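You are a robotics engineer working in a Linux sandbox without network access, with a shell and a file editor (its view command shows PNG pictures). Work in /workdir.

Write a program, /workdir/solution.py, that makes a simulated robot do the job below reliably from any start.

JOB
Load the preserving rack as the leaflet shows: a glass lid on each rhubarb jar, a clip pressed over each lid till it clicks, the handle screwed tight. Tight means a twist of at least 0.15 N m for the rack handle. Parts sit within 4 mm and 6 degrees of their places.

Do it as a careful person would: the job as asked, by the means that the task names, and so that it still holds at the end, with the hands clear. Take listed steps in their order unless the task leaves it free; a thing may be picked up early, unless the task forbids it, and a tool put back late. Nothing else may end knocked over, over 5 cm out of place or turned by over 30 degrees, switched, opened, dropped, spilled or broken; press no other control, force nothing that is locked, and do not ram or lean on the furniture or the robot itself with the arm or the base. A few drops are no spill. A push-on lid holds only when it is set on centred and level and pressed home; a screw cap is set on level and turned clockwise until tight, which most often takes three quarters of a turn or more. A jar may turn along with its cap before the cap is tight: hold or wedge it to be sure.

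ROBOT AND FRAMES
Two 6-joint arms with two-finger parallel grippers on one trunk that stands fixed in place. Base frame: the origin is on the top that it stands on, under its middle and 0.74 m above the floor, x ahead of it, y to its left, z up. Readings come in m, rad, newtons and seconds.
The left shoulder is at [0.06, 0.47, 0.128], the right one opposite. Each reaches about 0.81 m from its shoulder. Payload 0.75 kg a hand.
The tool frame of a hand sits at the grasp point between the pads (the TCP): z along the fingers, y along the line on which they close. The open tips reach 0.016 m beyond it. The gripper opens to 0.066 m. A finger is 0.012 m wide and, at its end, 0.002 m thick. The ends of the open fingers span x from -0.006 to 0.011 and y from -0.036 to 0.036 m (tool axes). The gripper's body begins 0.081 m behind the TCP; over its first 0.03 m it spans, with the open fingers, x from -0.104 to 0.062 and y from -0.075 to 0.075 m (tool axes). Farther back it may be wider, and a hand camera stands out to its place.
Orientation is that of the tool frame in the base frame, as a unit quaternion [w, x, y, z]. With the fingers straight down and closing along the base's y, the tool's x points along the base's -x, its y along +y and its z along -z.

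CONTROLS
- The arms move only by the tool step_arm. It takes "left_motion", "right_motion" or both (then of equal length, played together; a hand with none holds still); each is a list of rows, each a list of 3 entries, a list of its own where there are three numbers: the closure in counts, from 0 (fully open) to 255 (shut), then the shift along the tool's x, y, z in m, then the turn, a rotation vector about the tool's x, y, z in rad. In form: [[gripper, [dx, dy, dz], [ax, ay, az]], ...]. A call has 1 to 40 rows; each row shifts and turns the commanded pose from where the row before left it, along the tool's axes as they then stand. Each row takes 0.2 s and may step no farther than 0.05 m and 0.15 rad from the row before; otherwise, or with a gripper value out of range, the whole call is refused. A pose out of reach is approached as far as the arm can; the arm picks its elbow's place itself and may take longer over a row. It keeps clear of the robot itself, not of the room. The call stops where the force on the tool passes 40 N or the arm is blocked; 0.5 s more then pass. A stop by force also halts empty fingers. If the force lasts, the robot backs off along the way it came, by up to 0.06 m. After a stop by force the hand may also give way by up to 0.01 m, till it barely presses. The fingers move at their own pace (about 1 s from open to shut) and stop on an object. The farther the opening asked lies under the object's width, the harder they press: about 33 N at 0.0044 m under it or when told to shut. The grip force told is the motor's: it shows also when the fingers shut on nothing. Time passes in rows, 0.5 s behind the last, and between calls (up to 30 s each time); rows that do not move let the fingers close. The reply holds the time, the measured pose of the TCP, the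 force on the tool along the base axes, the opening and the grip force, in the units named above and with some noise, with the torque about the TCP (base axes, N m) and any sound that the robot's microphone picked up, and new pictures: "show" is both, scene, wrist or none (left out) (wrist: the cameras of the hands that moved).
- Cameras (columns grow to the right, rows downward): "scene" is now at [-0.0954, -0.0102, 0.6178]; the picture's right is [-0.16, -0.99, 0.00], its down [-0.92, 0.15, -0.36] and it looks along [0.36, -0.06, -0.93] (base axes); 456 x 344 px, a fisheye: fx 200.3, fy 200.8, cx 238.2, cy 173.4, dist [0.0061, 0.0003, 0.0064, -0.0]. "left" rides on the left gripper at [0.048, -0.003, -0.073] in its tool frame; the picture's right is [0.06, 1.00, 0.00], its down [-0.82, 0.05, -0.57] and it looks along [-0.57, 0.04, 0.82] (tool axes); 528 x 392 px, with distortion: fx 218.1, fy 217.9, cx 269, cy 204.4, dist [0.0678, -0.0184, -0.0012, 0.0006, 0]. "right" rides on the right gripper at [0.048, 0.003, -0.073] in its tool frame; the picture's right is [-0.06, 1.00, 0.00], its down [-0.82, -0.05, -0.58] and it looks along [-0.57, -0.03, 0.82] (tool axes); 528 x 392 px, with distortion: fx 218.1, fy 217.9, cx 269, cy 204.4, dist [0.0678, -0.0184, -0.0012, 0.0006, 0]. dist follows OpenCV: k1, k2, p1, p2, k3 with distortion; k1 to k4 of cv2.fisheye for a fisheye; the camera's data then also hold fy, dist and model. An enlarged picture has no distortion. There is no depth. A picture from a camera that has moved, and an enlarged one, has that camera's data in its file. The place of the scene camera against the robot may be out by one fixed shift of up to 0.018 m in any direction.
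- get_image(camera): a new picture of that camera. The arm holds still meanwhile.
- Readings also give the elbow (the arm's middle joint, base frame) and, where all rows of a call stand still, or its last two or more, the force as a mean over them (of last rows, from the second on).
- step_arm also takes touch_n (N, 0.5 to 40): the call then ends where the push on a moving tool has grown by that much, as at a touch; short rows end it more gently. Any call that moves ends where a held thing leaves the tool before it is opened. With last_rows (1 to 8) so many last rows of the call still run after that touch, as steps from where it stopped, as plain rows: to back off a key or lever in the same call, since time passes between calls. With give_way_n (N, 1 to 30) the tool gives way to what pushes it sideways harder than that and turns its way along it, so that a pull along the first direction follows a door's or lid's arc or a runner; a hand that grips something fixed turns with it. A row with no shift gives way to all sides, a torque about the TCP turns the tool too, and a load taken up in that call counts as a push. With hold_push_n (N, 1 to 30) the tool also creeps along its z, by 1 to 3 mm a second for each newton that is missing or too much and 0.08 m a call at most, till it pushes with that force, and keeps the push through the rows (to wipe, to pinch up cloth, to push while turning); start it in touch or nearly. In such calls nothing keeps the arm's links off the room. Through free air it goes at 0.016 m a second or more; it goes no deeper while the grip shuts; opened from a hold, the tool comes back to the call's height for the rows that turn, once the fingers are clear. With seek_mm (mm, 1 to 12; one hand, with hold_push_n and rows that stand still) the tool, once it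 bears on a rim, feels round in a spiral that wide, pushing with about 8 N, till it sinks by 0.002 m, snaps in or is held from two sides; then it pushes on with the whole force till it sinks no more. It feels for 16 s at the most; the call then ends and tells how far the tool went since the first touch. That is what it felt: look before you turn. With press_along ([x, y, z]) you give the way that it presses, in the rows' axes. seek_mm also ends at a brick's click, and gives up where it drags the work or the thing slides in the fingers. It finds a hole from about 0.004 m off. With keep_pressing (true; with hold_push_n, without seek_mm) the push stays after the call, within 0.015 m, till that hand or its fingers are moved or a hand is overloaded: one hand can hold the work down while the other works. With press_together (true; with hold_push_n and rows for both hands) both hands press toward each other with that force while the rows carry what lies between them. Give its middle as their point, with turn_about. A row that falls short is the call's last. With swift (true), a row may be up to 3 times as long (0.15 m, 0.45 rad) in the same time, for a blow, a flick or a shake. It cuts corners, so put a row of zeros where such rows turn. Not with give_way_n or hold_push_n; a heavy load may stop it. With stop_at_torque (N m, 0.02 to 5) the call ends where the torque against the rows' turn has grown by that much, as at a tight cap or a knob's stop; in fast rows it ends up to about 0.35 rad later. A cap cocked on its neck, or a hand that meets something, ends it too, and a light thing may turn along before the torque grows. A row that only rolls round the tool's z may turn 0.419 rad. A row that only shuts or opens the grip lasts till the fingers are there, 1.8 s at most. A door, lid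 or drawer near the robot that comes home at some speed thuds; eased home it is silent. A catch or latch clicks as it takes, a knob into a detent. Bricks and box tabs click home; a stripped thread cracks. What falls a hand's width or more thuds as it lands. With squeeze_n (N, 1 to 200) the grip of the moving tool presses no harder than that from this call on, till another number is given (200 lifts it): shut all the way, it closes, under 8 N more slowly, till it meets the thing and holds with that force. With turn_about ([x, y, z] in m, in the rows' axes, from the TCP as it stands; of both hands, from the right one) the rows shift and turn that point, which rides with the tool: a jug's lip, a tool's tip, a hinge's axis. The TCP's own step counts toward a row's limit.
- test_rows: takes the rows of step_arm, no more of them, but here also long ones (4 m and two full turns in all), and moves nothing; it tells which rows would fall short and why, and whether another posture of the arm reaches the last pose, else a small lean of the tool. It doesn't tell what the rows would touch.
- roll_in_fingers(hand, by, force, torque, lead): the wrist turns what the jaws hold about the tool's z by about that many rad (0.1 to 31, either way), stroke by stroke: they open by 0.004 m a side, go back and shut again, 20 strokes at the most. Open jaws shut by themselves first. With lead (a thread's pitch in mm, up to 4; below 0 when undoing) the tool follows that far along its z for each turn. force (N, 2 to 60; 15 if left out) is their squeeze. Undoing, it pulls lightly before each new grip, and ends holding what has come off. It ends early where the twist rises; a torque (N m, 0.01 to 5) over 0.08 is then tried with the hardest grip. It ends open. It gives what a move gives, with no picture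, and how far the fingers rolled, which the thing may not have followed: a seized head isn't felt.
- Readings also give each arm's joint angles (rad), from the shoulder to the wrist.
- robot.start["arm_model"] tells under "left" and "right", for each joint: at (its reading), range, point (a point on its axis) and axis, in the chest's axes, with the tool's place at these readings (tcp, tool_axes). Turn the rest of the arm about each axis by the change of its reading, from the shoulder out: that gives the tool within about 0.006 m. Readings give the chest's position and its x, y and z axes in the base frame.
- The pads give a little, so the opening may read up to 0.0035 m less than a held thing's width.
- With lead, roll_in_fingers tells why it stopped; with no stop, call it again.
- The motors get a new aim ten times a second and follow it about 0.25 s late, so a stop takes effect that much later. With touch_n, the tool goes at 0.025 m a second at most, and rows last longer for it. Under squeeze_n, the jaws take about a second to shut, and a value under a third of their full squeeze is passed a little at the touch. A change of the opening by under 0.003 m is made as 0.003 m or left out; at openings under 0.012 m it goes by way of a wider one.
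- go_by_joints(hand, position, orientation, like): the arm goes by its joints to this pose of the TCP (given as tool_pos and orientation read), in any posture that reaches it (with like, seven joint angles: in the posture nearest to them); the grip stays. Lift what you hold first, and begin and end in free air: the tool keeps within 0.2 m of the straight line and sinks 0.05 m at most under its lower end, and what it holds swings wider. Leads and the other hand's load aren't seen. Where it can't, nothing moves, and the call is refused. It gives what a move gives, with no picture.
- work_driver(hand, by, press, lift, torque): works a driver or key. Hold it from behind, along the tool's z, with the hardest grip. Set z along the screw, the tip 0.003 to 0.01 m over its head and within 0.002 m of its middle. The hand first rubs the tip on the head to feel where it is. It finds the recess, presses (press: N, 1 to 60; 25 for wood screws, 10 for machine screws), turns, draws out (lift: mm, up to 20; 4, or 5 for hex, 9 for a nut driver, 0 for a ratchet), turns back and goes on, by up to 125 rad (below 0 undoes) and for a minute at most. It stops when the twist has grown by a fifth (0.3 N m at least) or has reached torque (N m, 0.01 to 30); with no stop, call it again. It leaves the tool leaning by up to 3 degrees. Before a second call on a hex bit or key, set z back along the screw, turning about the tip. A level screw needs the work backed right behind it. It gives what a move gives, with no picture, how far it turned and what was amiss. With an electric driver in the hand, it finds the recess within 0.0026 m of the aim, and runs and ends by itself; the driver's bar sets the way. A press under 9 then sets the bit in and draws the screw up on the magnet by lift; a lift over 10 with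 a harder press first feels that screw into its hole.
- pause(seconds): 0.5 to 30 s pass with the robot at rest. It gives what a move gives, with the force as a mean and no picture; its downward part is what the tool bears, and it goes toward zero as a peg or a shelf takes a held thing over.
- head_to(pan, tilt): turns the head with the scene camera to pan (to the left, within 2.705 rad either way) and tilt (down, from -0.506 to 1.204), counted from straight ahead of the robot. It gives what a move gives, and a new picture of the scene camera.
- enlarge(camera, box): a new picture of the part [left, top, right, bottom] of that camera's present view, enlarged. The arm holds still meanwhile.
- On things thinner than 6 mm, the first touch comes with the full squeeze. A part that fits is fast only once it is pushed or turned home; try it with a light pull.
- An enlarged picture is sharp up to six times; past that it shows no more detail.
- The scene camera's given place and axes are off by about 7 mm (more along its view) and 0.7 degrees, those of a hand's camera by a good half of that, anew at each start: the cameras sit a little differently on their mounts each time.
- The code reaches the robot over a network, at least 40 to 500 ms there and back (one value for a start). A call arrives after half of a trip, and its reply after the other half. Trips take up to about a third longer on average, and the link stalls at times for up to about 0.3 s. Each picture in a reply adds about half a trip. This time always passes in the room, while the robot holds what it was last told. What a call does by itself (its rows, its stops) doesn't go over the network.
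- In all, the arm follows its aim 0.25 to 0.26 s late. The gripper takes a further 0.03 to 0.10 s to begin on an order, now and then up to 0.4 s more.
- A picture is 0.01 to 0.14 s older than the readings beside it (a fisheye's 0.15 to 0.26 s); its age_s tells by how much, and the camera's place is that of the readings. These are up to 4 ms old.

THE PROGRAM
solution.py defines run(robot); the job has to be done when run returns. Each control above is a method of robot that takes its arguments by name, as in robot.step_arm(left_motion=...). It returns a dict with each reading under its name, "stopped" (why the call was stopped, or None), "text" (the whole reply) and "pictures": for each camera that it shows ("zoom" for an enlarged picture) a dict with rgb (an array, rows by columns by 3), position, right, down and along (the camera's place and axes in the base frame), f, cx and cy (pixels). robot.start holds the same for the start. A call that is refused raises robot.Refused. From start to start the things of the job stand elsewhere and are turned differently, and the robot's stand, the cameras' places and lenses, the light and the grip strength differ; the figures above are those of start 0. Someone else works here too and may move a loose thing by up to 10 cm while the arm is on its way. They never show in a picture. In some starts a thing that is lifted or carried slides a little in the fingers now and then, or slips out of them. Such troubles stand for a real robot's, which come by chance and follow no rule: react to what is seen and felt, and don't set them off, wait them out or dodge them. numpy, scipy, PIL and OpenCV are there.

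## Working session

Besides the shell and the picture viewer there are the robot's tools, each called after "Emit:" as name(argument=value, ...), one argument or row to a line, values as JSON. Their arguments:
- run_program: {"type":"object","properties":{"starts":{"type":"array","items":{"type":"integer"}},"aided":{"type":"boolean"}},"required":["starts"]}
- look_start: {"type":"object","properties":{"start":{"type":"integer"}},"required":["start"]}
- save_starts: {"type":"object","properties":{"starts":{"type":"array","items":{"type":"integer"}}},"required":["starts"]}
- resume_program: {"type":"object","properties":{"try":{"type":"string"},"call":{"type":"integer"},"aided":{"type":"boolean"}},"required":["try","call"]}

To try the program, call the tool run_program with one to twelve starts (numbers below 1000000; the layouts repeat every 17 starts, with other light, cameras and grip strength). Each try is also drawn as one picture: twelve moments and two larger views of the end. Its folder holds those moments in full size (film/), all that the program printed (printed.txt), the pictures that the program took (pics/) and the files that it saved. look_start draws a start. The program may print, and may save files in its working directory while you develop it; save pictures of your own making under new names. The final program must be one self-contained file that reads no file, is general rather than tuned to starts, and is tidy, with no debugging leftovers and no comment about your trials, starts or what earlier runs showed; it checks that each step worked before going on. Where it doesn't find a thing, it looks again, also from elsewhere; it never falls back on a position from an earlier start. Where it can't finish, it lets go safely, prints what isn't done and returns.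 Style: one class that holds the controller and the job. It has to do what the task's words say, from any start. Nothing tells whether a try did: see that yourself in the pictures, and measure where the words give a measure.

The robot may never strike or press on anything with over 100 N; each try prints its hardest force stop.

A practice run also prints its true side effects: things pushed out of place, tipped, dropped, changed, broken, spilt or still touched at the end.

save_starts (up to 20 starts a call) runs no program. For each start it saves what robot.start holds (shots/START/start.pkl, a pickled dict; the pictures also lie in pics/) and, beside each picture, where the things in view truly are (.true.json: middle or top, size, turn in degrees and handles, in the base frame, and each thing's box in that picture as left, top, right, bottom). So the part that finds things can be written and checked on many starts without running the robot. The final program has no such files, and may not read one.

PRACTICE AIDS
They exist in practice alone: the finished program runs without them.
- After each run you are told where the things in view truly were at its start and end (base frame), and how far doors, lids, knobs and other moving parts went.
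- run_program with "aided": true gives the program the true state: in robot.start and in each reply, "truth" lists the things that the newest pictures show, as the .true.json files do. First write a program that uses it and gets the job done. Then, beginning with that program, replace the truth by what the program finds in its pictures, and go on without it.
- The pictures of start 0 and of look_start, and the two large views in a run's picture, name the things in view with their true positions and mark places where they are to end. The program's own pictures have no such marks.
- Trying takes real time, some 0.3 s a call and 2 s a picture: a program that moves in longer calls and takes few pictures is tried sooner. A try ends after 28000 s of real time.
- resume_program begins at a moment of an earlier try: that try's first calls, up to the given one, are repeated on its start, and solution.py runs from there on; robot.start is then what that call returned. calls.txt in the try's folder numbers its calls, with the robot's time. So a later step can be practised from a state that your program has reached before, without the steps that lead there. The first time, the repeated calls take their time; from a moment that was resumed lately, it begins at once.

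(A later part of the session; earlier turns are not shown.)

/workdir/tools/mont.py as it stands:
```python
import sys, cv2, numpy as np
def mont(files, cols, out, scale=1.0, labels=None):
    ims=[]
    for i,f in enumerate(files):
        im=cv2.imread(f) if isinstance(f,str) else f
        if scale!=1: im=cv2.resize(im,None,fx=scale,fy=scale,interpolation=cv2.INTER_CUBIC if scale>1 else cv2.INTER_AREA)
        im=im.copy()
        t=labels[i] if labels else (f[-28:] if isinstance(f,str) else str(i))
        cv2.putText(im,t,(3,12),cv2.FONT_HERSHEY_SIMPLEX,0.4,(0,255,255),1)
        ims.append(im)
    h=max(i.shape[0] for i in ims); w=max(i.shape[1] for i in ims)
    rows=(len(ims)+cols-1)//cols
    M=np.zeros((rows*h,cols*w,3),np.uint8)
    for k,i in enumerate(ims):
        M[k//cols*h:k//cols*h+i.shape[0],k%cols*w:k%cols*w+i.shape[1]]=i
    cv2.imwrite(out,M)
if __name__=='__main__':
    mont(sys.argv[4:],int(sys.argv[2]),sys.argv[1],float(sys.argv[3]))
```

View /workdir/view/a.png

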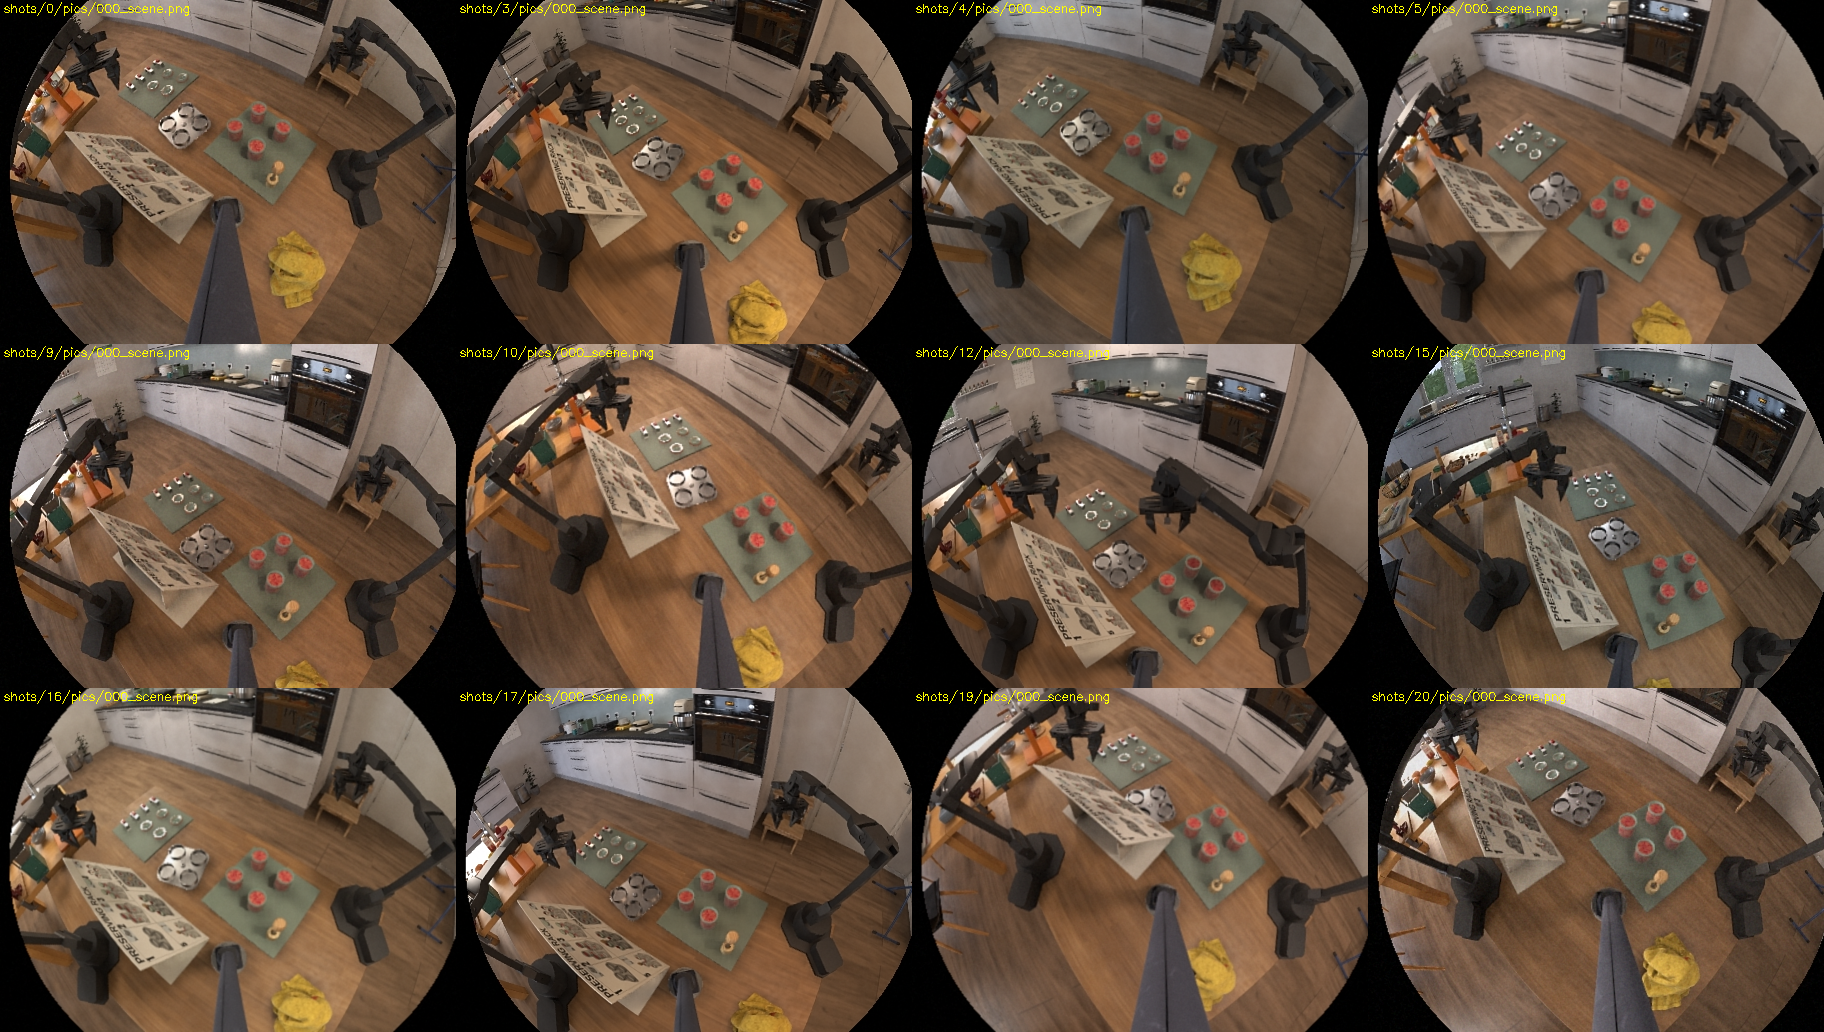

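View /workdir/view/b.png

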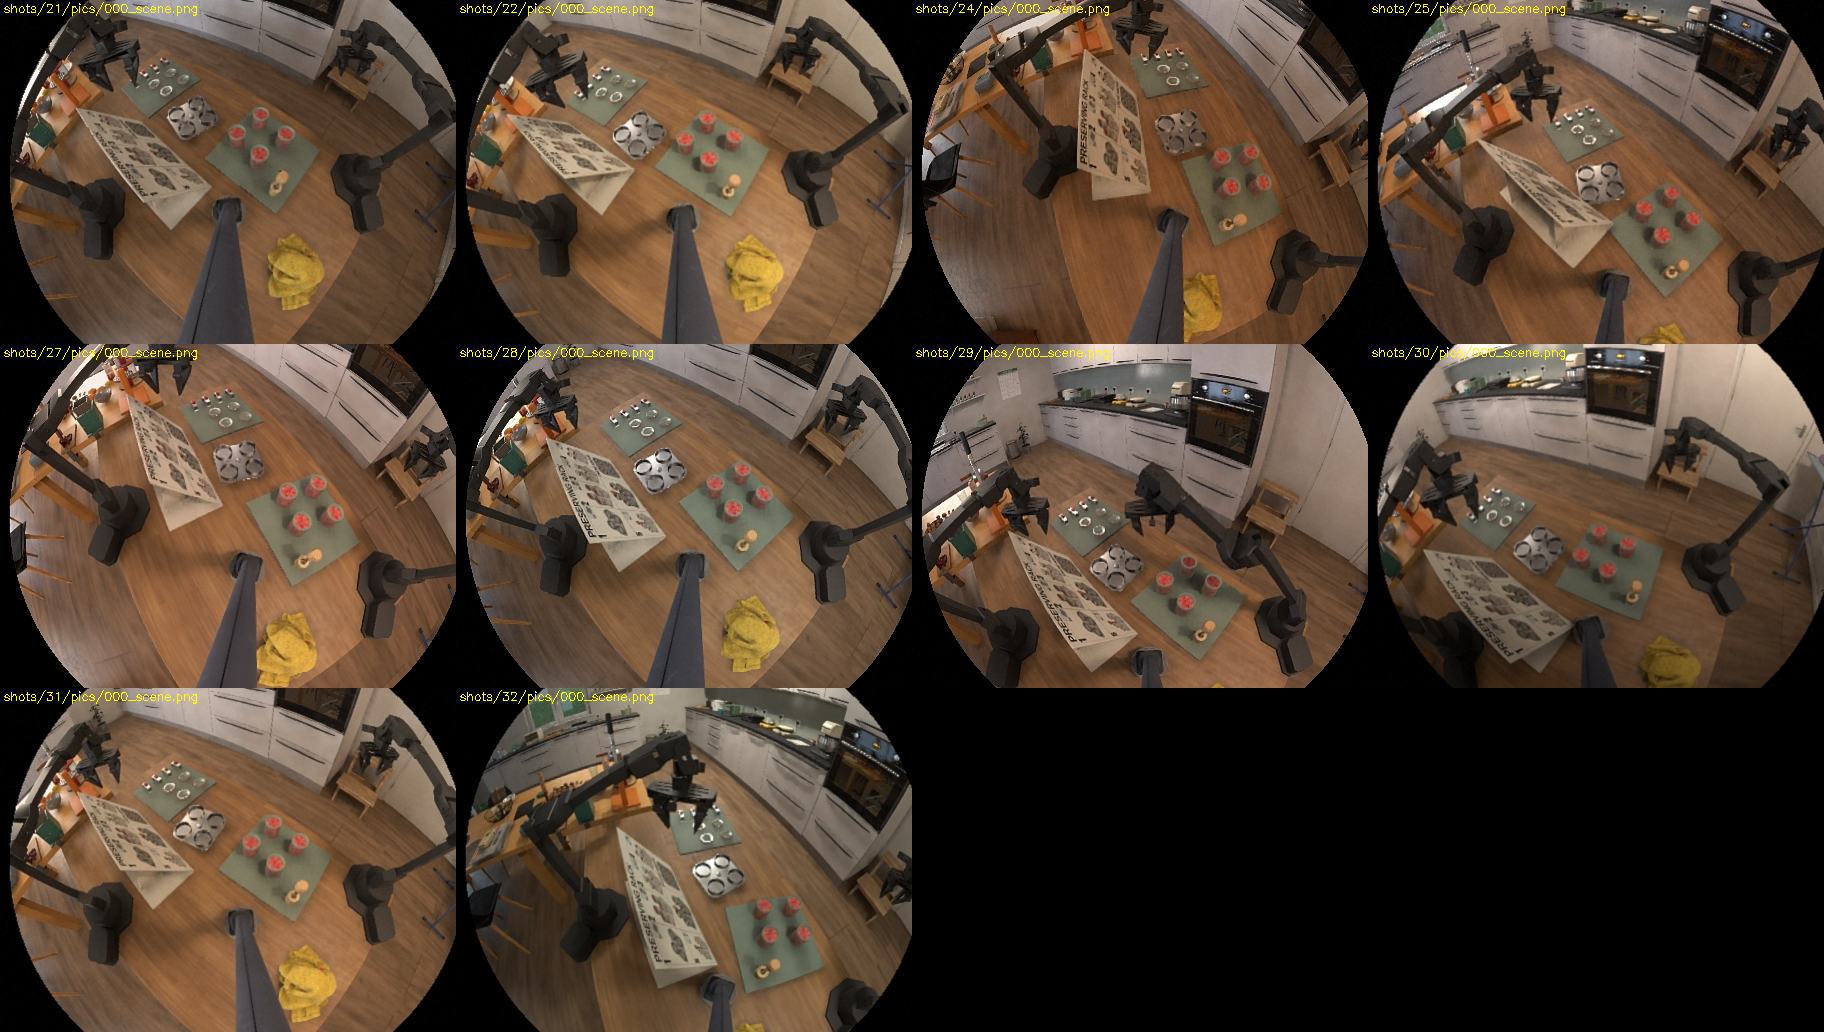

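```bash
cd /workdir; cat > solution.py <<'E'
import numpy as np, cv2
def run(robot):
    print([m for m in dir(robot) if not m.startswith('_')])
    print(robot.start.get('truth'))
    for box in ([70,95,200,225],[100,130,170,200],[130,150,200,220],[130,95,200,165],[180,100,240,160],[230,120,340,230]):
        r=robot.enlarge(camera='scene',box=box)
        print(r['text'][:300], {k:(v if k!='rgb' else v.shape) for k,v in r['pictures']['zoom'].items()})
    r=robot.get_image(camera='left')
    print(r.keys())
    print(r['text'])
E
```

```text
(no output)
```

Emit:
run_program(
  starts=[28],
  aided=true,
)

```text
start 28: the program ran to its end; ended at 1 s after 7 calls; force stops 0; side effects: none; picture: runs/004_start28/film.png
truly, at the start (base frame, m): preserving rack middle [0.354, 0.132, 0.014], turned 37.0 degrees; rhubarb jar middle [0.17, -0.12, 0.047], turned 52.0 degrees; glass lid middle [0.617, 0.137, 0.018], turned 44.0 degrees; rhubarb jar middle [0.256, -0.067, 0.047], turned 20.0 degrees; glass lid middle [0.676, 0.208, 0.018], turned 44.0 degrees; rhubarb jar middle [0.225, -0.224, 0.047], turned 65.0 degrees; glass lid middle [0.551, 0.206, 0.018], turned 44.0 degrees; rhubarb jar middle [0.315, -0.161, 0.047], turned 32.0 degrees; glass lid middle [0.611, 0.276, 0.018], turned 44.0 degrees; spring clip middle [0.772, 0.257, 0.029], turned 48.0 degrees; spring clip middle [0.729, 0.302, 0.029], turned 39.0 degrees; spring clip middle [0.686, 0.347, 0.029], turned 46.0 degrees; spring clip middle [0.644, 0.392, 0.029], turned 41.0 degrees; rack handle middle [0.064, -0.149, 0.08], turned 40.0 degrees; preserving rack leaflet middle [0.196, 0.294, 0.133], turned 40.0 degrees; lid board middle [0.631, 0.267, 0.005], turned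 44.0 degrees
truly, at the end (base frame, m): preserving rack middle [0.354, 0.132, 0.014], turned 37.0 degrees; rhubarb jar middle [0.17, -0.12, 0.047], turned 52.0 degrees; glass lid middle [0.617, 0.137, 0.018], turned 44.0 degrees; rhubarb jar middle [0.256, -0.067, 0.047], turned 20.0 degrees; glass lid middle [0.676, 0.208, 0.018], turned 44.0 degrees; rhubarb jar middle [0.225, -0.224, 0.047], turned 65.0 degrees; glass lid middle [0.551, 0.206, 0.018], turned 44.0 degrees; rhubarb jar middle [0.315, -0.161, 0.047], turned 32.0 degrees; glass lid middle [0.611, 0.276, 0.018], turned 44.0 degrees; spring clip middle [0.772, 0.257, 0.029], turned 48.0 degrees; spring clip middle [0.729, 0.302, 0.029], turned 39.0 degrees; spring clip middle [0.686, 0.347, 0.029], turned 46.0 degrees; spring clip middle [0.644, 0.392, 0.029], turned 41.0 degrees; rack handle middle [0.064, -0.149, 0.08], turned 40.0 degrees; preserving rack leaflet middle [0.196, 0.294, 0.133], turned 40.0 degrees; lid board middle [0.631, 0.267, 0.005], turned 44.0 degrees
oot_top_z': [0.009, 0.049]}, {'name': 'spring clip', 'centre': [0.644, 0.392, 0.029], 'size': [0.064, 0.018, 0.04], 'yaw': 41.0, 'tilt': 0, 'foot_top_z': [0.009, 0.049]}, {'name': 'rack handle', 'centre': [0.064, -0.149, 0.08], 'size': [0.032, 0.032, 0.141], 'yaw': 40.0, 'tilt': 0, 'foot_top_z': [0.009, 0.15]}, {'name': 'preserving rack leaflet', 'centre': [0.196, 0.294, 0.133], 'size': [0.42, 0.193, 0.265], 'yaw': 40.0, 'tilt': 0, 'foot_top_z': [0.0, 0.265]}, {'name': 'lid board', 'centre': [0.631, 0.267, 0.005], 'size': [0.3, 0.29, 0.009], 'yaw': 44.0, 'tilt': 0, 'foot_top_z': [0.0, 0.009]}]
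2.30 times; it has an f, cx and cy of its own {'position': array([-0.0924,  0.0017,  0.6192]), 'right': array([ 0.0251, -0.9997,  0.    ]), 'down': array([-0.9235, -0.0232, -0.3829]), 'along': array([ 0.3828,  0.0096, -0.9238]), 'f': 459.7, 'cx': 544.7, 'cy': 274.5, 'age_s': 0.216, 'rgb': (456, 456, 3)}
4.71 times; it has an f, cx and cy of its own {'position': array([-0.0924,  0.0017,  0.6192]), 'right': array([ 0.0251, -0.9997,  0.    ]), 'down': array([-0.9235, -0.0232, -0.3829]), 'along': array([ 0.3828,  0.0096, -0.9238]), 'f': 943.8, 'cx': 790.2, 'cy': 276.6, 'age_s': 0.226, 'rgb': (456, 456, 3)}
5.45 times; it has an f, cx and cy of its own {'position': array([-0.0924,  0.0017,  0.6192]), 'right': array([ 0.0251, -0.9997,  0.    ]), 'down': array([-0.9235, -0.0232, -0.3829]), 'along': array([ 0.3828,  0.0096, -0.9238]), 'f': 1092.4, 'cx': 667.1, 'cy': 155.3, 'age_s': 0.226, 'rgb': (456, 456, 3)}
5.16 times; it has an f, cx and cy of its own {'position': array([-0.0924,  0.0017,  0.6192]), 'right': array([ 0.0251, -0.9997,  0.    ]), 'down': array([-0.9235, -0.0232, -0.3829]), 'along': array([ 0.3828,  0.0096, -0.9238]), 'f': 1033.9, 'cx': 655.8, 'cy': 486.9, 'age_s': 0.236, 'rgb': (456, 456, 3)}
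6.97 times; it has an f, cx and cy of its own {'position': array([-0.0924,  0.0017,  0.6192]), 'right': array([ 0.0251, -0.9997,  0.    ]), 'down': array([-0.9235, -0.0232, -0.3829]), 'along': array([ 0.3828,  0.0096, -0.9238]), 'f': 1395.4, 'cx': 439.8, 'cy': 549.3, 'age_s': 0.212, 'rgb': (456, 456, 3)}
3.69 times; it has an f, cx and cy of its own {'position': array([-0.0924,  0.0017,  0.6192]), 'right': array([ 0.0251, -0.9997,  0.    ]), 'down': array([-0.9235, -0.0232, -0.3829]), 'along': array([ 0.3828,  0.0096, -0.9238]), 'f': 739.6, 'cx': 31.7, 'cy': 220.8, 'age_s': 0.222, 'rgb': (456, 456, 3)}
dict_keys(['stopped', 'text', 'taken', 'truth', 'pictures'])
taken
```

```bash
cd /workdir; ls -R runs/004_start28; head -c 600 runs/004_start28/printed.txt; cat runs/004_start28/calls.txt; python3 tools/mont.py view/a.png 3 1.3 $(ls runs/004_start28/pics/*zoom*.png)
```

```text
runs/004_start28:
calls.txt
film
film.png
pics
printed.txt
solution.py

runs/004_start28/film:
00_0s.png
01_0s.png
02_0s.png
03_0s.png
04_0s.png
05_0s.png
06_1s.png
07_1s.png
08_1s.png
09_1s.png
10_1s.png
11_1s.png

runs/004_start28/pics:
000_left.json
000_left.png
000_right.json
000_right.png
000_scene.json
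000_scene.png
001_zoom.json
001_zoom.png
002_zoom.json
002_zoom.png
003_zoom.json
003_zoom.png
004_zoom.json
004_zoom.png
005_zoom.json
005_zoom.png
006_zoom.json
006_zoom.png
007_left.json
007_left.png
['Refused', 'start']
[{'name': 'preserving rack', 'centre': [0.354, 0.132, 0.014], 'size': [0.166, 0.166, 0.027], 'yaw': 37.0, 'tilt': 0, 'foot_top_z': [0.0, 0.027]}, {'name': 'rhubarb jar', 'centre': [0.17, -0.12, 0.047], 'size': [0.056, 0.056, 0.075], 'yaw': 52.0, 'tilt': 0, 'foot_top_z': [0.009, 0.084]}, {'name': 'glass lid', 'centre': [0.617, 0.137, 0.018], 'size': [0.056, 0.056, 0.018], 'yaw': 44.0, 'tilt': 0, 'foot_top_z': [0.009, 0.027]}, {'name': 'rhubarb jar', 'centre': [0.256, -0.067, 0.047], 'size': [0.056, 0.056, 0.075], 'yaw': 20.0, 'tilt': 0, 'foot_top_z': [0.009, 0.084]}, {'name1 0.1 s enlarge
2 0.3 s enlarge
3 0.4 s enlarge
4 0.5 s enlarge
5 0.6 s enlarge
6 0.7 s enlarge
7 0.8 s get_image
```

View /workdir/view/a.png

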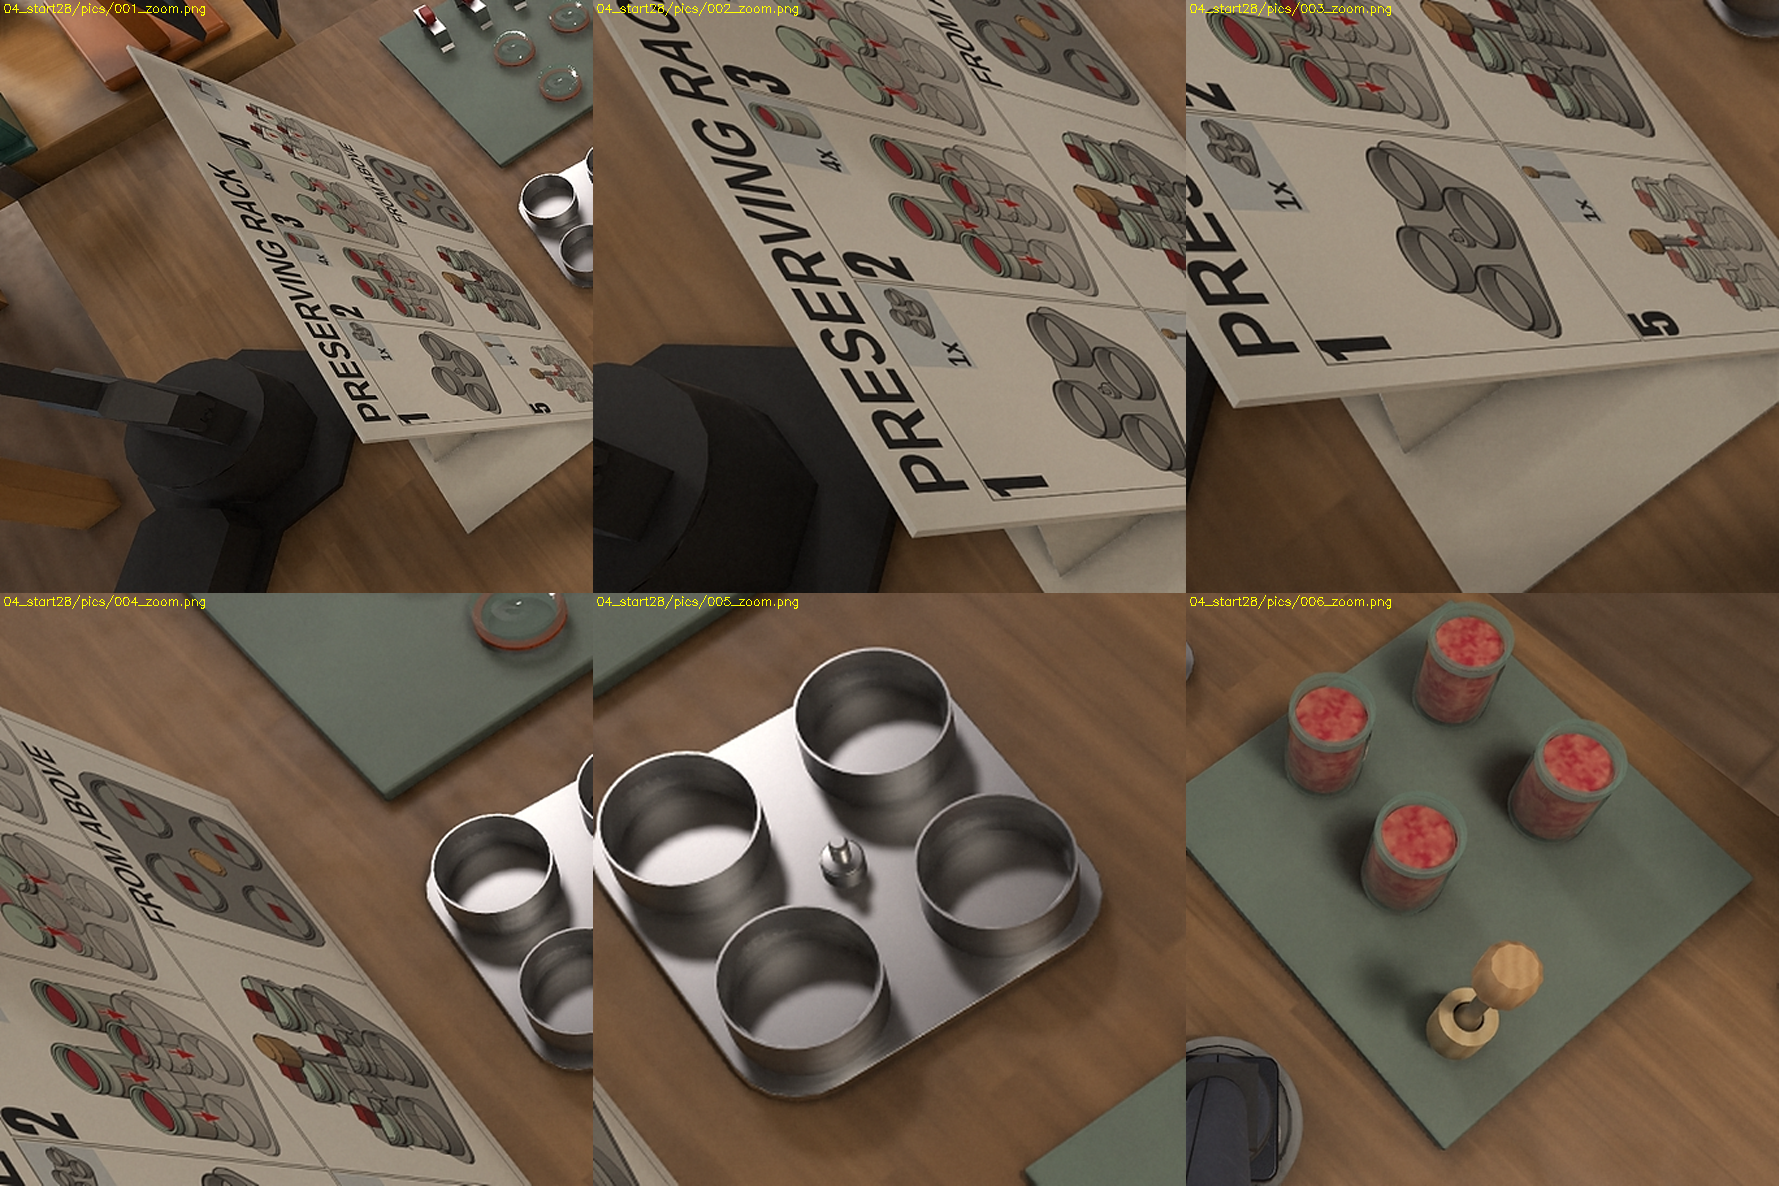

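View /workdir/runs/004_start28/film.png

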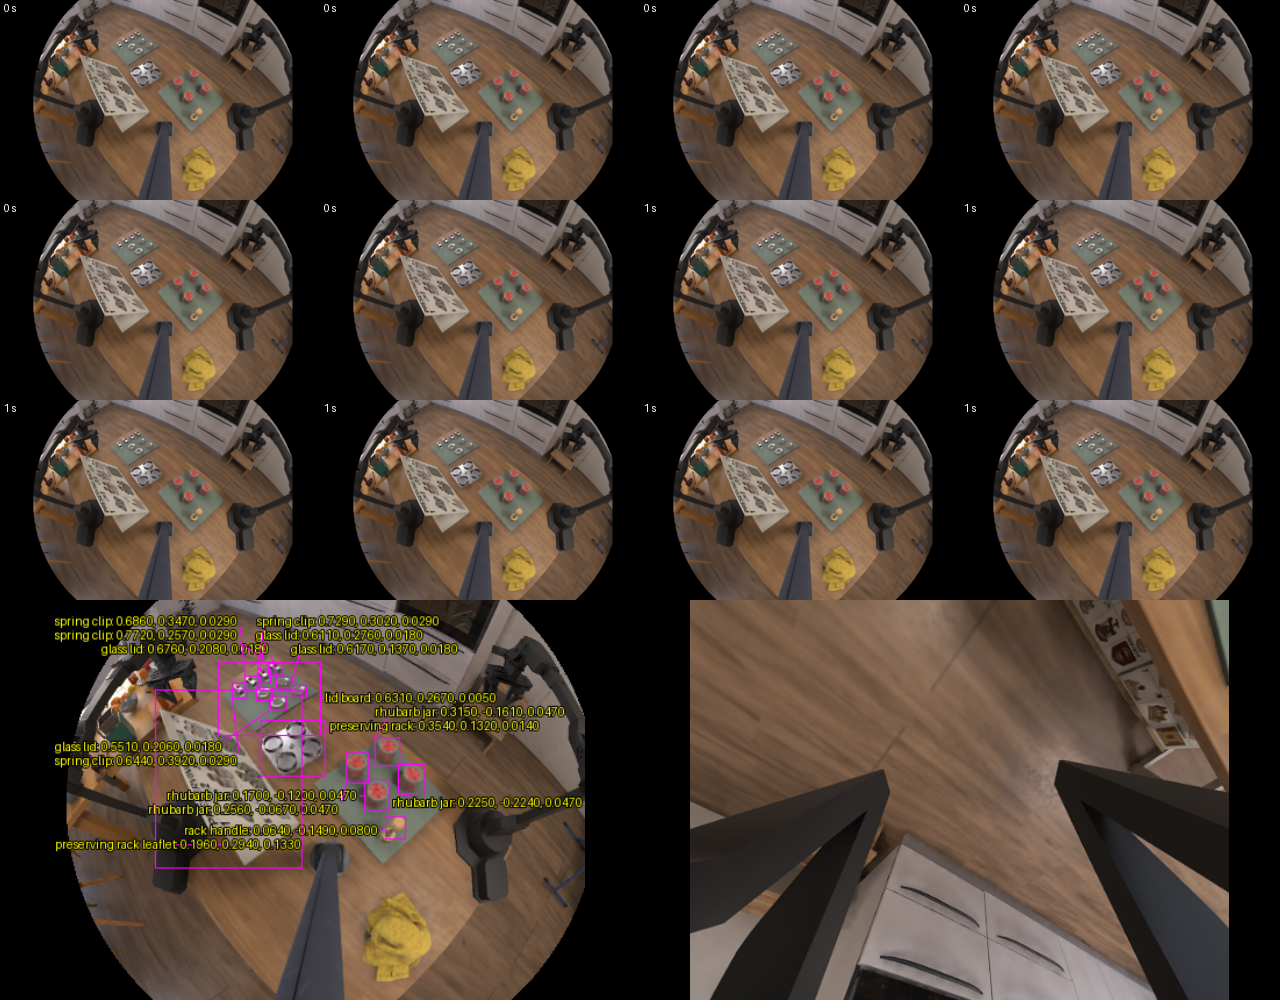

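```bash
cd /workdir; mkdir -p dev; cat > dev/base.py <<'E'
import numpy as np, cv2, pickle, math
from scipy.spatial.transform import Rotation as Rot
np.set_printoptions(precision=4, suppress=True, linewidth=200)
def q2R(q): return Rot.from_quat([q[1],q[2],q[3],q[0]]).as_matrix()
def R2q(R):
    q=Rot.from_matrix(R).as_quat(); return [float(q[3]),float(q[0]),float(q[1]),float(q[2])]
def rv(v): return Rot.from_rotvec(v).as_matrix()
def vr(R): return Rot.from_matrix(R).as_rotvec()
def toolR(az,tilt,roll=0.0):
    az,tilt,roll=np.radians([az,tilt,roll])
    z=np.array([np.sin(tilt)*np.cos(az),np.sin(tilt)*np.sin(az),-np.cos(tilt)])
    y=np.array([-np.sin(az),np.cos(az),0.0])
    return np.column_stack([np.cross(y,z),y,z])@rv([0,0,roll])
class X:
    def __init__(s,robot):
        s.r=robot; s.last=robot.start; s.log=[]
        s.cmd={h:s.pose(h) for h in('left','right')}; s.grip={'left':0,'right':0}
        s.truth=robot.start.get('truth')
    def pose(s,h): return np.array(s.last[h+'_tool_pos']),q2R(s.last[h+'_orientation'])
    def call(s,name,**k):
        r=getattr(s.r,name)(**k)
        if 'left_tool_pos' in r: s.last=r
        if r.get('truth'): s.truth=r['truth']
        s.log.append((name,k,{a:b for a,b in r.items() if a!='pictures'},{c:{a:b for a,b in p.items() if a!='rgb'} for c,p in r.get('pictures',{}).items()}))
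        return r
    def save(s): pickle.dump(s.log,open('log.pkl','wb'))
    def things(s,n): return [t for t in s.truth if t['name']==n]
    def rows(s,h,p,R,step=0.03,turn=0.1):
        p0,R0=s.cmd[h]; d=np.array(p)-p0; w=vr(R0.T@R)
        n=max(1,int(np.ceil(max(np.linalg.norm(d)/step,np.linalg.norm(w)/turn))))
        return [[s.grip[h],((R0@rv(w*i/n)).T@d/n).tolist(),(w/n).tolist()] for i in range(n)]
    def move(s,h,p,R=None,step=0.03,turn=0.1,still=0,**k):
        if R is None: R=s.cmd[h][1]
        rows=s.rows(h,p,R,step,turn)+[[s.grip[h],[0,0,0],[0,0,0]]]*still
        for i in range(0,len(rows),40):
            r=s.call('step_arm',**{h+'_motion':rows[i:i+40]},**k)
            if r['stopped']: print('STOPPED',r['stopped']); break
        s.cmd[h]=(np.array(p,float),R)
        pm,Rm=s.pose(h)
        print(len(s.log),h,'cmd',np.array(p),'err mm',(pm-p)*1e3,'deg',np.degrees(vr(Rm@R.T)),'F',r[h+'_ft_force'],'q',r[h+'_joint angles'])
        return r
    def proj(s,pic,P):
        d=np.array(P,float)-pic['position']
        v=np.array([d@pic['right'],d@pic['down'],d@pic['along']])
        if pic.get('model')=='fisheye':
            r=np.hypot(v[0],v[1]); th=np.arctan2(r,v[2]); k=pic['dist']
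            td=th*(1+k[0]*th**2+k[1]*th**4+k[2]*th**6+k[3]*th**8); xy=v[:2]/r*td
        else:
            xy=v[:2]/v[2]
            if 'dist' in pic:
                k=pic['dist']; r2=xy@xy; xy=xy*(1+k[0]*r2+k[1]*r2*r2)
        return np.array([pic['cx']+pic['f']*xy[0],pic['cy']+pic.get('fy',pic['f'])*xy[1]])
    def zoom(s,cam,pic,P,half):
        u=s.proj(pic,P); H,W=pic['rgb'].shape[:2]
        u=np.clip(u,half,[W-half,H-half])
        return s.call('enlarge',camera=cam,box=[int(u[0]-half),int(u[1]-half),int(u[0]+half),int(u[1]+half)])['pictures']['zoom']
E
cat > dev/e1.py <<'E'
def run(robot):
    x=X(robot)
    L=x.things('preserving rack leaflet')[0]; rack=np.array(x.things('preserving rack')[0]['centre'])
    clips=x.things('spring clip'); lids=x.things('glass lid'); jars=x.things('rhubarb jar'); hd=x.things('rack handle')[0]
    sc=robot.start['pictures']['scene']
    x.zoom('scene',sc,np.array(x.last['right_tool_pos'])+[0,0,0.08],40)
    r=x.move('right',[0.396,-0.4696,0.30]); print(r['text'])
    r=x.move('right',[0.396,-0.4696,0.30])
    x.move('right',[0.38,-0.10,0.30],toolR(50,20))
    x.move('right',[0.36,0.05,0.25],toolR(125,62))
    pic=x.call('get_image',camera='right')['pictures']['right']
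    c=np.array(L['centre']); a=np.radians(L['yaw']); t=np.array([np.cos(a),np.sin(a),0])
    x.zoom('right',pic,c,150)
    x.move('right',[0.36,0.05,0.25],toolR(125,35))
    pic=x.call('get_image',camera='right')['pictures']['right']
    x.zoom('right',pic,c,150)
    x.save()
E
cat dev/base.py dev/e1.py > solution.py
```

```text
(no output)
```

Emit:
run_program(
  starts=[28],
  aided=true,
)

```text
start 28: the program ran to its end; ended at 11 s after 10 calls; force stops 0; side effects: none; picture: runs/005_start28/film.png
truly, at the start (base frame, m): preserving rack middle [0.354, 0.132, 0.014], turned 37.0 degrees; rhubarb jar middle [0.17, -0.12, 0.047], turned 52.0 degrees; glass lid middle [0.617, 0.137, 0.018], turned 44.0 degrees; rhubarb jar middle [0.256, -0.067, 0.047], turned 20.0 degrees; glass lid middle [0.676, 0.208, 0.018], turned 44.0 degrees; rhubarb jar middle [0.225, -0.224, 0.047], turned 65.0 degrees; glass lid middle [0.551, 0.206, 0.018], turned 44.0 degrees; rhubarb jar middle [0.315, -0.161, 0.047], turned 32.0 degrees; glass lid middle [0.611, 0.276, 0.018], turned 44.0 degrees; spring clip middle [0.772, 0.257, 0.029], turned 48.0 degrees; spring clip middle [0.729, 0.302, 0.029], turned 39.0 degrees; spring clip middle [0.686, 0.347, 0.029], turned 46.0 degrees; spring clip middle [0.644, 0.392, 0.029], turned 41.0 degrees; rack handle middle [0.064, -0.149, 0.08], turned 40.0 degrees; preserving rack leaflet middle [0.196, 0.294, 0.133], turned 40.0 degrees; lid board middle [0.631, 0.267, 0.005], turned 44.0 degrees
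truly, at the end (base frame, m): preserving rack middle [0.354, 0.132, 0.014], turned 37.0 degrees; rhubarb jar middle [0.17, -0.12, 0.047], turned 52.0 degrees; glass lid middle [0.617, 0.137, 0.018], turned 44.0 degrees; rhubarb jar middle [0.256, -0.067, 0.047], turned 20.0 degrees; glass lid middle [0.676, 0.208, 0.018], turned 44.0 degrees; rhubarb jar middle [0.225, -0.224, 0.047], turned 65.0 degrees; glass lid middle [0.551, 0.206, 0.018], turned 44.0 degrees; rhubarb jar middle [0.315, -0.161, 0.047], turned 32.0 degrees; glass lid middle [0.611, 0.276, 0.018], turned 44.0 degrees; spring clip middle [0.772, 0.257, 0.029], turned 48.0 degrees; spring clip middle [0.729, 0.302, 0.029], turned 39.0 degrees; spring clip middle [0.686, 0.347, 0.029], turned 46.0 degrees; spring clip middle [0.644, 0.392, 0.029], turned 41.0 degrees; rack handle middle [0.064, -0.149, 0.08], turned 40.0 degrees; preserving rack leaflet middle [0.196, 0.294, 0.133], turned 40.0 degrees; jar board middle [0.199, -0.154, 0.025], turned 40.0 degrees
2 right cmd [ 0.396  -0.4696  0.3   ] err mm [-2.6  0.   0.2] deg [ 0.0007 -0.3438  0.0003] F [-10.0, 0.3, -7.7] q [0.002, -0.059, 0.0, 1.398, -0.002, 1.805, -0.002]
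time_s: 1.2
left_tool_pos: [0.3712, 0.417, 0.2523]
left_orientation: [-0.004, 0.001, 1.0, 0.002]
left_ft_force: [-0.1, 0.8, 0.7]
left_wrist_torque: [-0.06, 0.12, 0.02]
left_opening: 0.0659
left_finger_force: 0.0
left_joint angles: [0.171, -0.136, 0.0, 1.646, -0.002, 1.642, 0.168]
left_elbow: [0.0782, 0.467, 0.433]
right_tool_pos: [0.3934, -0.4696, 0.3002]
right_orientation: [-0.001, -0.002, 1.0, -0.001]
right_ft_force: [-10.0, 0.3, -7.7]
right_wrist_torque: [0.02, -0.21, -0.01]
right_opening: 0.0659
right_finger_force: 0.0
right_joint angles: [0.002, -0.059, 0.0, 1.398, -0.002, 1.805, -0.002]
right_elbow: [0.102, -0.4699, 0.431]
right joints allow a turn about the tool's z of: [2.967, -2.967]
chest position: [0.0, -0.0, 0.1282]
chest axes: [[1.0, 0.0, 0.0], [0.0, 1.0, 0.0], [0.0, 0.0, 1.0]]
head pan, tilt: [0.024, 1.178]
3 right cmd [ 0.396  -0.4696  0.3   ] err mm [-2.6  0.   1.4] deg [ 0.0007 -0.3438  0.0003] F [-10.4, 0.8, -8.0] q [0.002, -0.058, 0.0, 1.393, -0.002, 1.81, -0.002]
4 right cmd [ 0.38 -0.1   0.3 ] err mm [-2.5 -3.7 -1.6] deg [-0.6752  0.1599 -0.5132] F [-8.7, -9.8, -7.1] q [0.859, 0.243, 0.0, 1.051, -0.005, 1.51, -0.007]
5 right cmd [0.36 0.05 0.25] err mm [ 2.8 -0.6 -6.2] deg [-1.1378 -0.4107 -0.0812] F [1.7, -0.3, 1.9] q [0.752, 0.791, 0.0, 0.63, 1.045, 1.524, -1.367]
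8 right cmd [0.36 0.05 0.25] err mm [ 1.8 -0.7 -4. ] deg [12.6179  9.0648 -0.1573] F [-4.2, -5.2, 1.1] q [0.789, 0.937, 0.0, 0.239, 0.869, 1.689, -1.15]
```

```bash
cd /workdir; ls runs/005_start28 runs/005_start28/pics; python3 tools/mont.py view/a.png 3 1.2 $(ls runs/005_start28/pics/*.png | grep -v 000_); python3 - <<'E'
import pickle
L=pickle.load(open('runs/005_start28/log.pkl','rb'))
print(L[7][2]['text'])
E
```

```text
runs/005_start28:
calls.txt
film
film.png
log.pkl
pics
printed.txt
solution.py

runs/005_start28/pics:
000_left.json
000_left.png
000_right.json
000_right.png
000_scene.json
000_scene.png
001_zoom.json
001_zoom.png
007_right.json
007_right.png
008_zoom.json
008_zoom.png
011_right.json
011_right.png
012_zoom.json
012_zoom.png
time_s: 10.4
left_tool_pos: [0.3712, 0.4168, 0.2522]
left_orientation: [-0.004, 0.002, 1.0, 0.002]
left_ft_force: [0.7, 0.3, 0.2]
left_wrist_torque: [-0.05, 0.04, -0.03]
left_opening: 0.0659
left_finger_force: 0.1
left_joint angles: [0.171, -0.136, 0.0, 1.646, -0.003, 1.642, 0.168]
left_elbow: [0.0782, 0.467, 0.433]
right_tool_pos: [0.3618, 0.0493, 0.246]
right_orientation: [-0.196, 0.801, -0.419, -0.379]
right_ft_force: [-4.2, -5.2, 1.1]
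right_wrist_torque: [0.25, -0.01, -0.11]
right_opening: 0.0659
right_finger_force: 0.0
right_joint angles: [0.789, 0.937, 0.0, 0.239, 0.869, 1.689, -1.15]
right_elbow: [0.255, -0.2732, 0.2581]
right hand out of reach, approached as far as the arm can: row 3 (row 3: the arm is stretched; short by 0.001 m and 0.087 rad)
right joints allow a turn about the tool's z of: [4.189, -1.92]
chest position: [0.0, -0.0, 0.1282]
chest axes: [[1.0, 0.0, 0.0], [0.0, 1.0, 0.0], [0.0, 0.0, 1.0]]
head pan, tilt: [0.024, 1.178]
```

View /workdir/view/a.png

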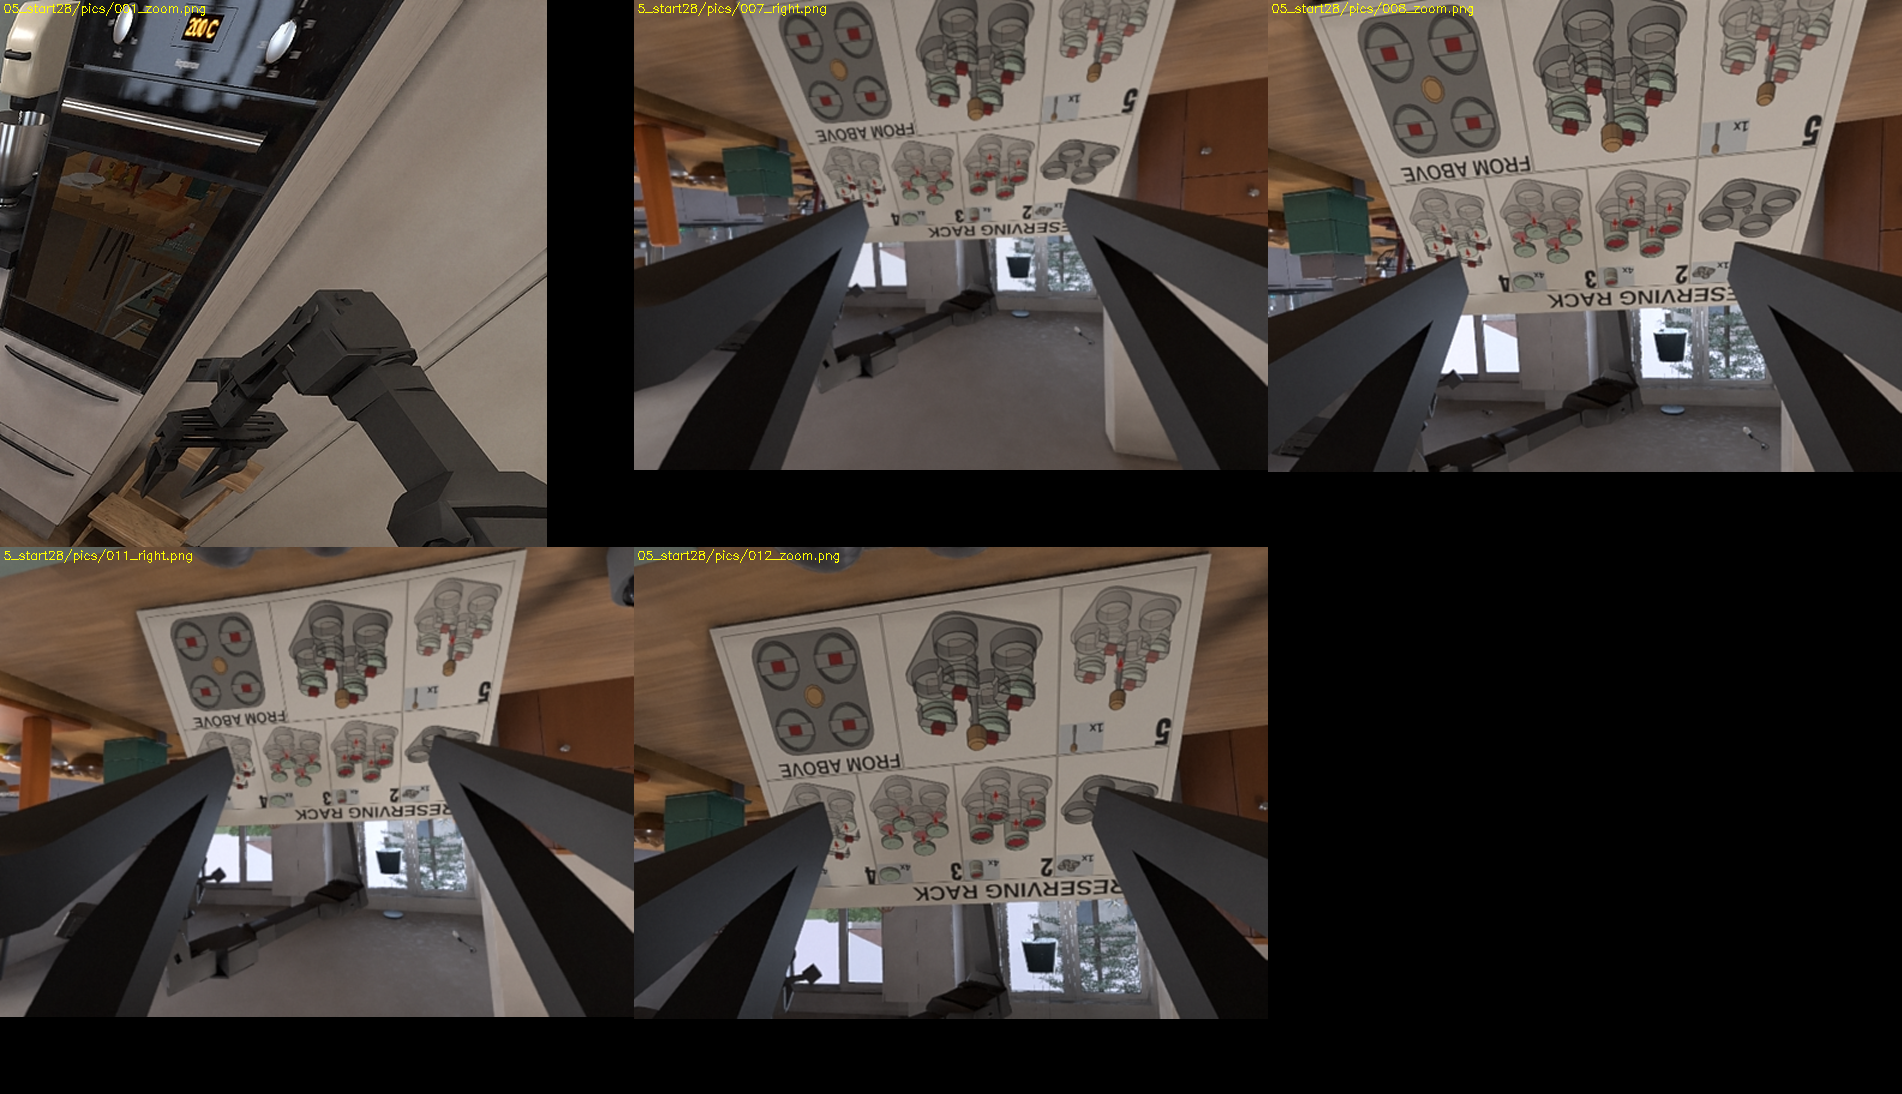

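```bash
cd /workdir; cat > dev/e2.py <<'E'
def run(robot):
    x=X(robot)
    L=x.things('preserving rack leaflet')[0]; rack=np.array(x.things('preserving rack')[0]['centre'])
    clips=x.things('spring clip'); lids=x.things('glass lid'); jars=x.things('rhubarb jar'); hd=x.things('rack handle')[0]
    x.move('right',[0.396,-0.4696,0.30])
    x.move('right',[0.38,-0.10,0.30],toolR(50,20))
    x.move('right',[0.36,0.05,0.25],toolR(125,62))
    for b in ([110,0,230,115],[225,0,345,115],[335,0,455,115],[140,110,240,200],[220,110,340,200]):
        x.call('enlarge',camera='right',box=b)
    x.move('right',[0.38,-0.10,0.30],toolR(50,20))
    # jars from the side
    j=np.array(jars[2]['centre'])
    x.move('right',[j[0]+0.0,j[1]-0.06,0.17],toolR(70,0))
    pic=x.call('get_image',camera='right')['pictures']['right']
    x.zoom('right',pic,j,70)
    x.zoom('right',pic,jars[0]['centre'],50)
    x.zoom('right',pic,hd['centre'],70)
    x.move('right',[0.2,-0.3,0.25],toolR(90,0))
    x.move('right',[0.075,-0.25,0.14],toolR(90,30))
    pic=x.call('get_image',camera='right')['pictures']['right']
    x.zoom('right',pic,np.array(hd['centre'])+[0,0,-0.03],60)
    x.zoom('right',pic,np.array(hd['centre'])+[0,0,0.05],80)
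    c=np.array(clips[3]['centre'])
    x.move('left',[0.45,0.41,0.28],toolR(-8,10))
    x.move('left',[c[0]-0.05,c[1],0.09],toolR(-8,20))
    pic=x.call('get_image',camera='left')['pictures']['left']
    x.zoom('left',pic,c,70)
    x.zoom('left',pic,clips[2]['centre'],55)
    x.zoom('left',pic,clips[1]['centre'],45)
    x.zoom('left',pic,lids[3]['centre'],55)
    x.move('left',[0.60,0.30,0.12],toolR(-8,20))
    x.move('left',[0.59,0.27,0.07],toolR(0,30))
    pic=x.call('get_image',camera='left')['pictures']['left']
    x.zoom('left',pic,lids[3]['centre'],80)
    x.zoom('left',pic,clips[2]['centre'],45)
    x.zoom('left',pic,clips[1]['centre'],45)
    x.zoom('left',pic,lids[1]['centre'],45)
    x.save()
E
cat dev/base.py dev/e2.py > solution.py
```

```text
(no output)
```

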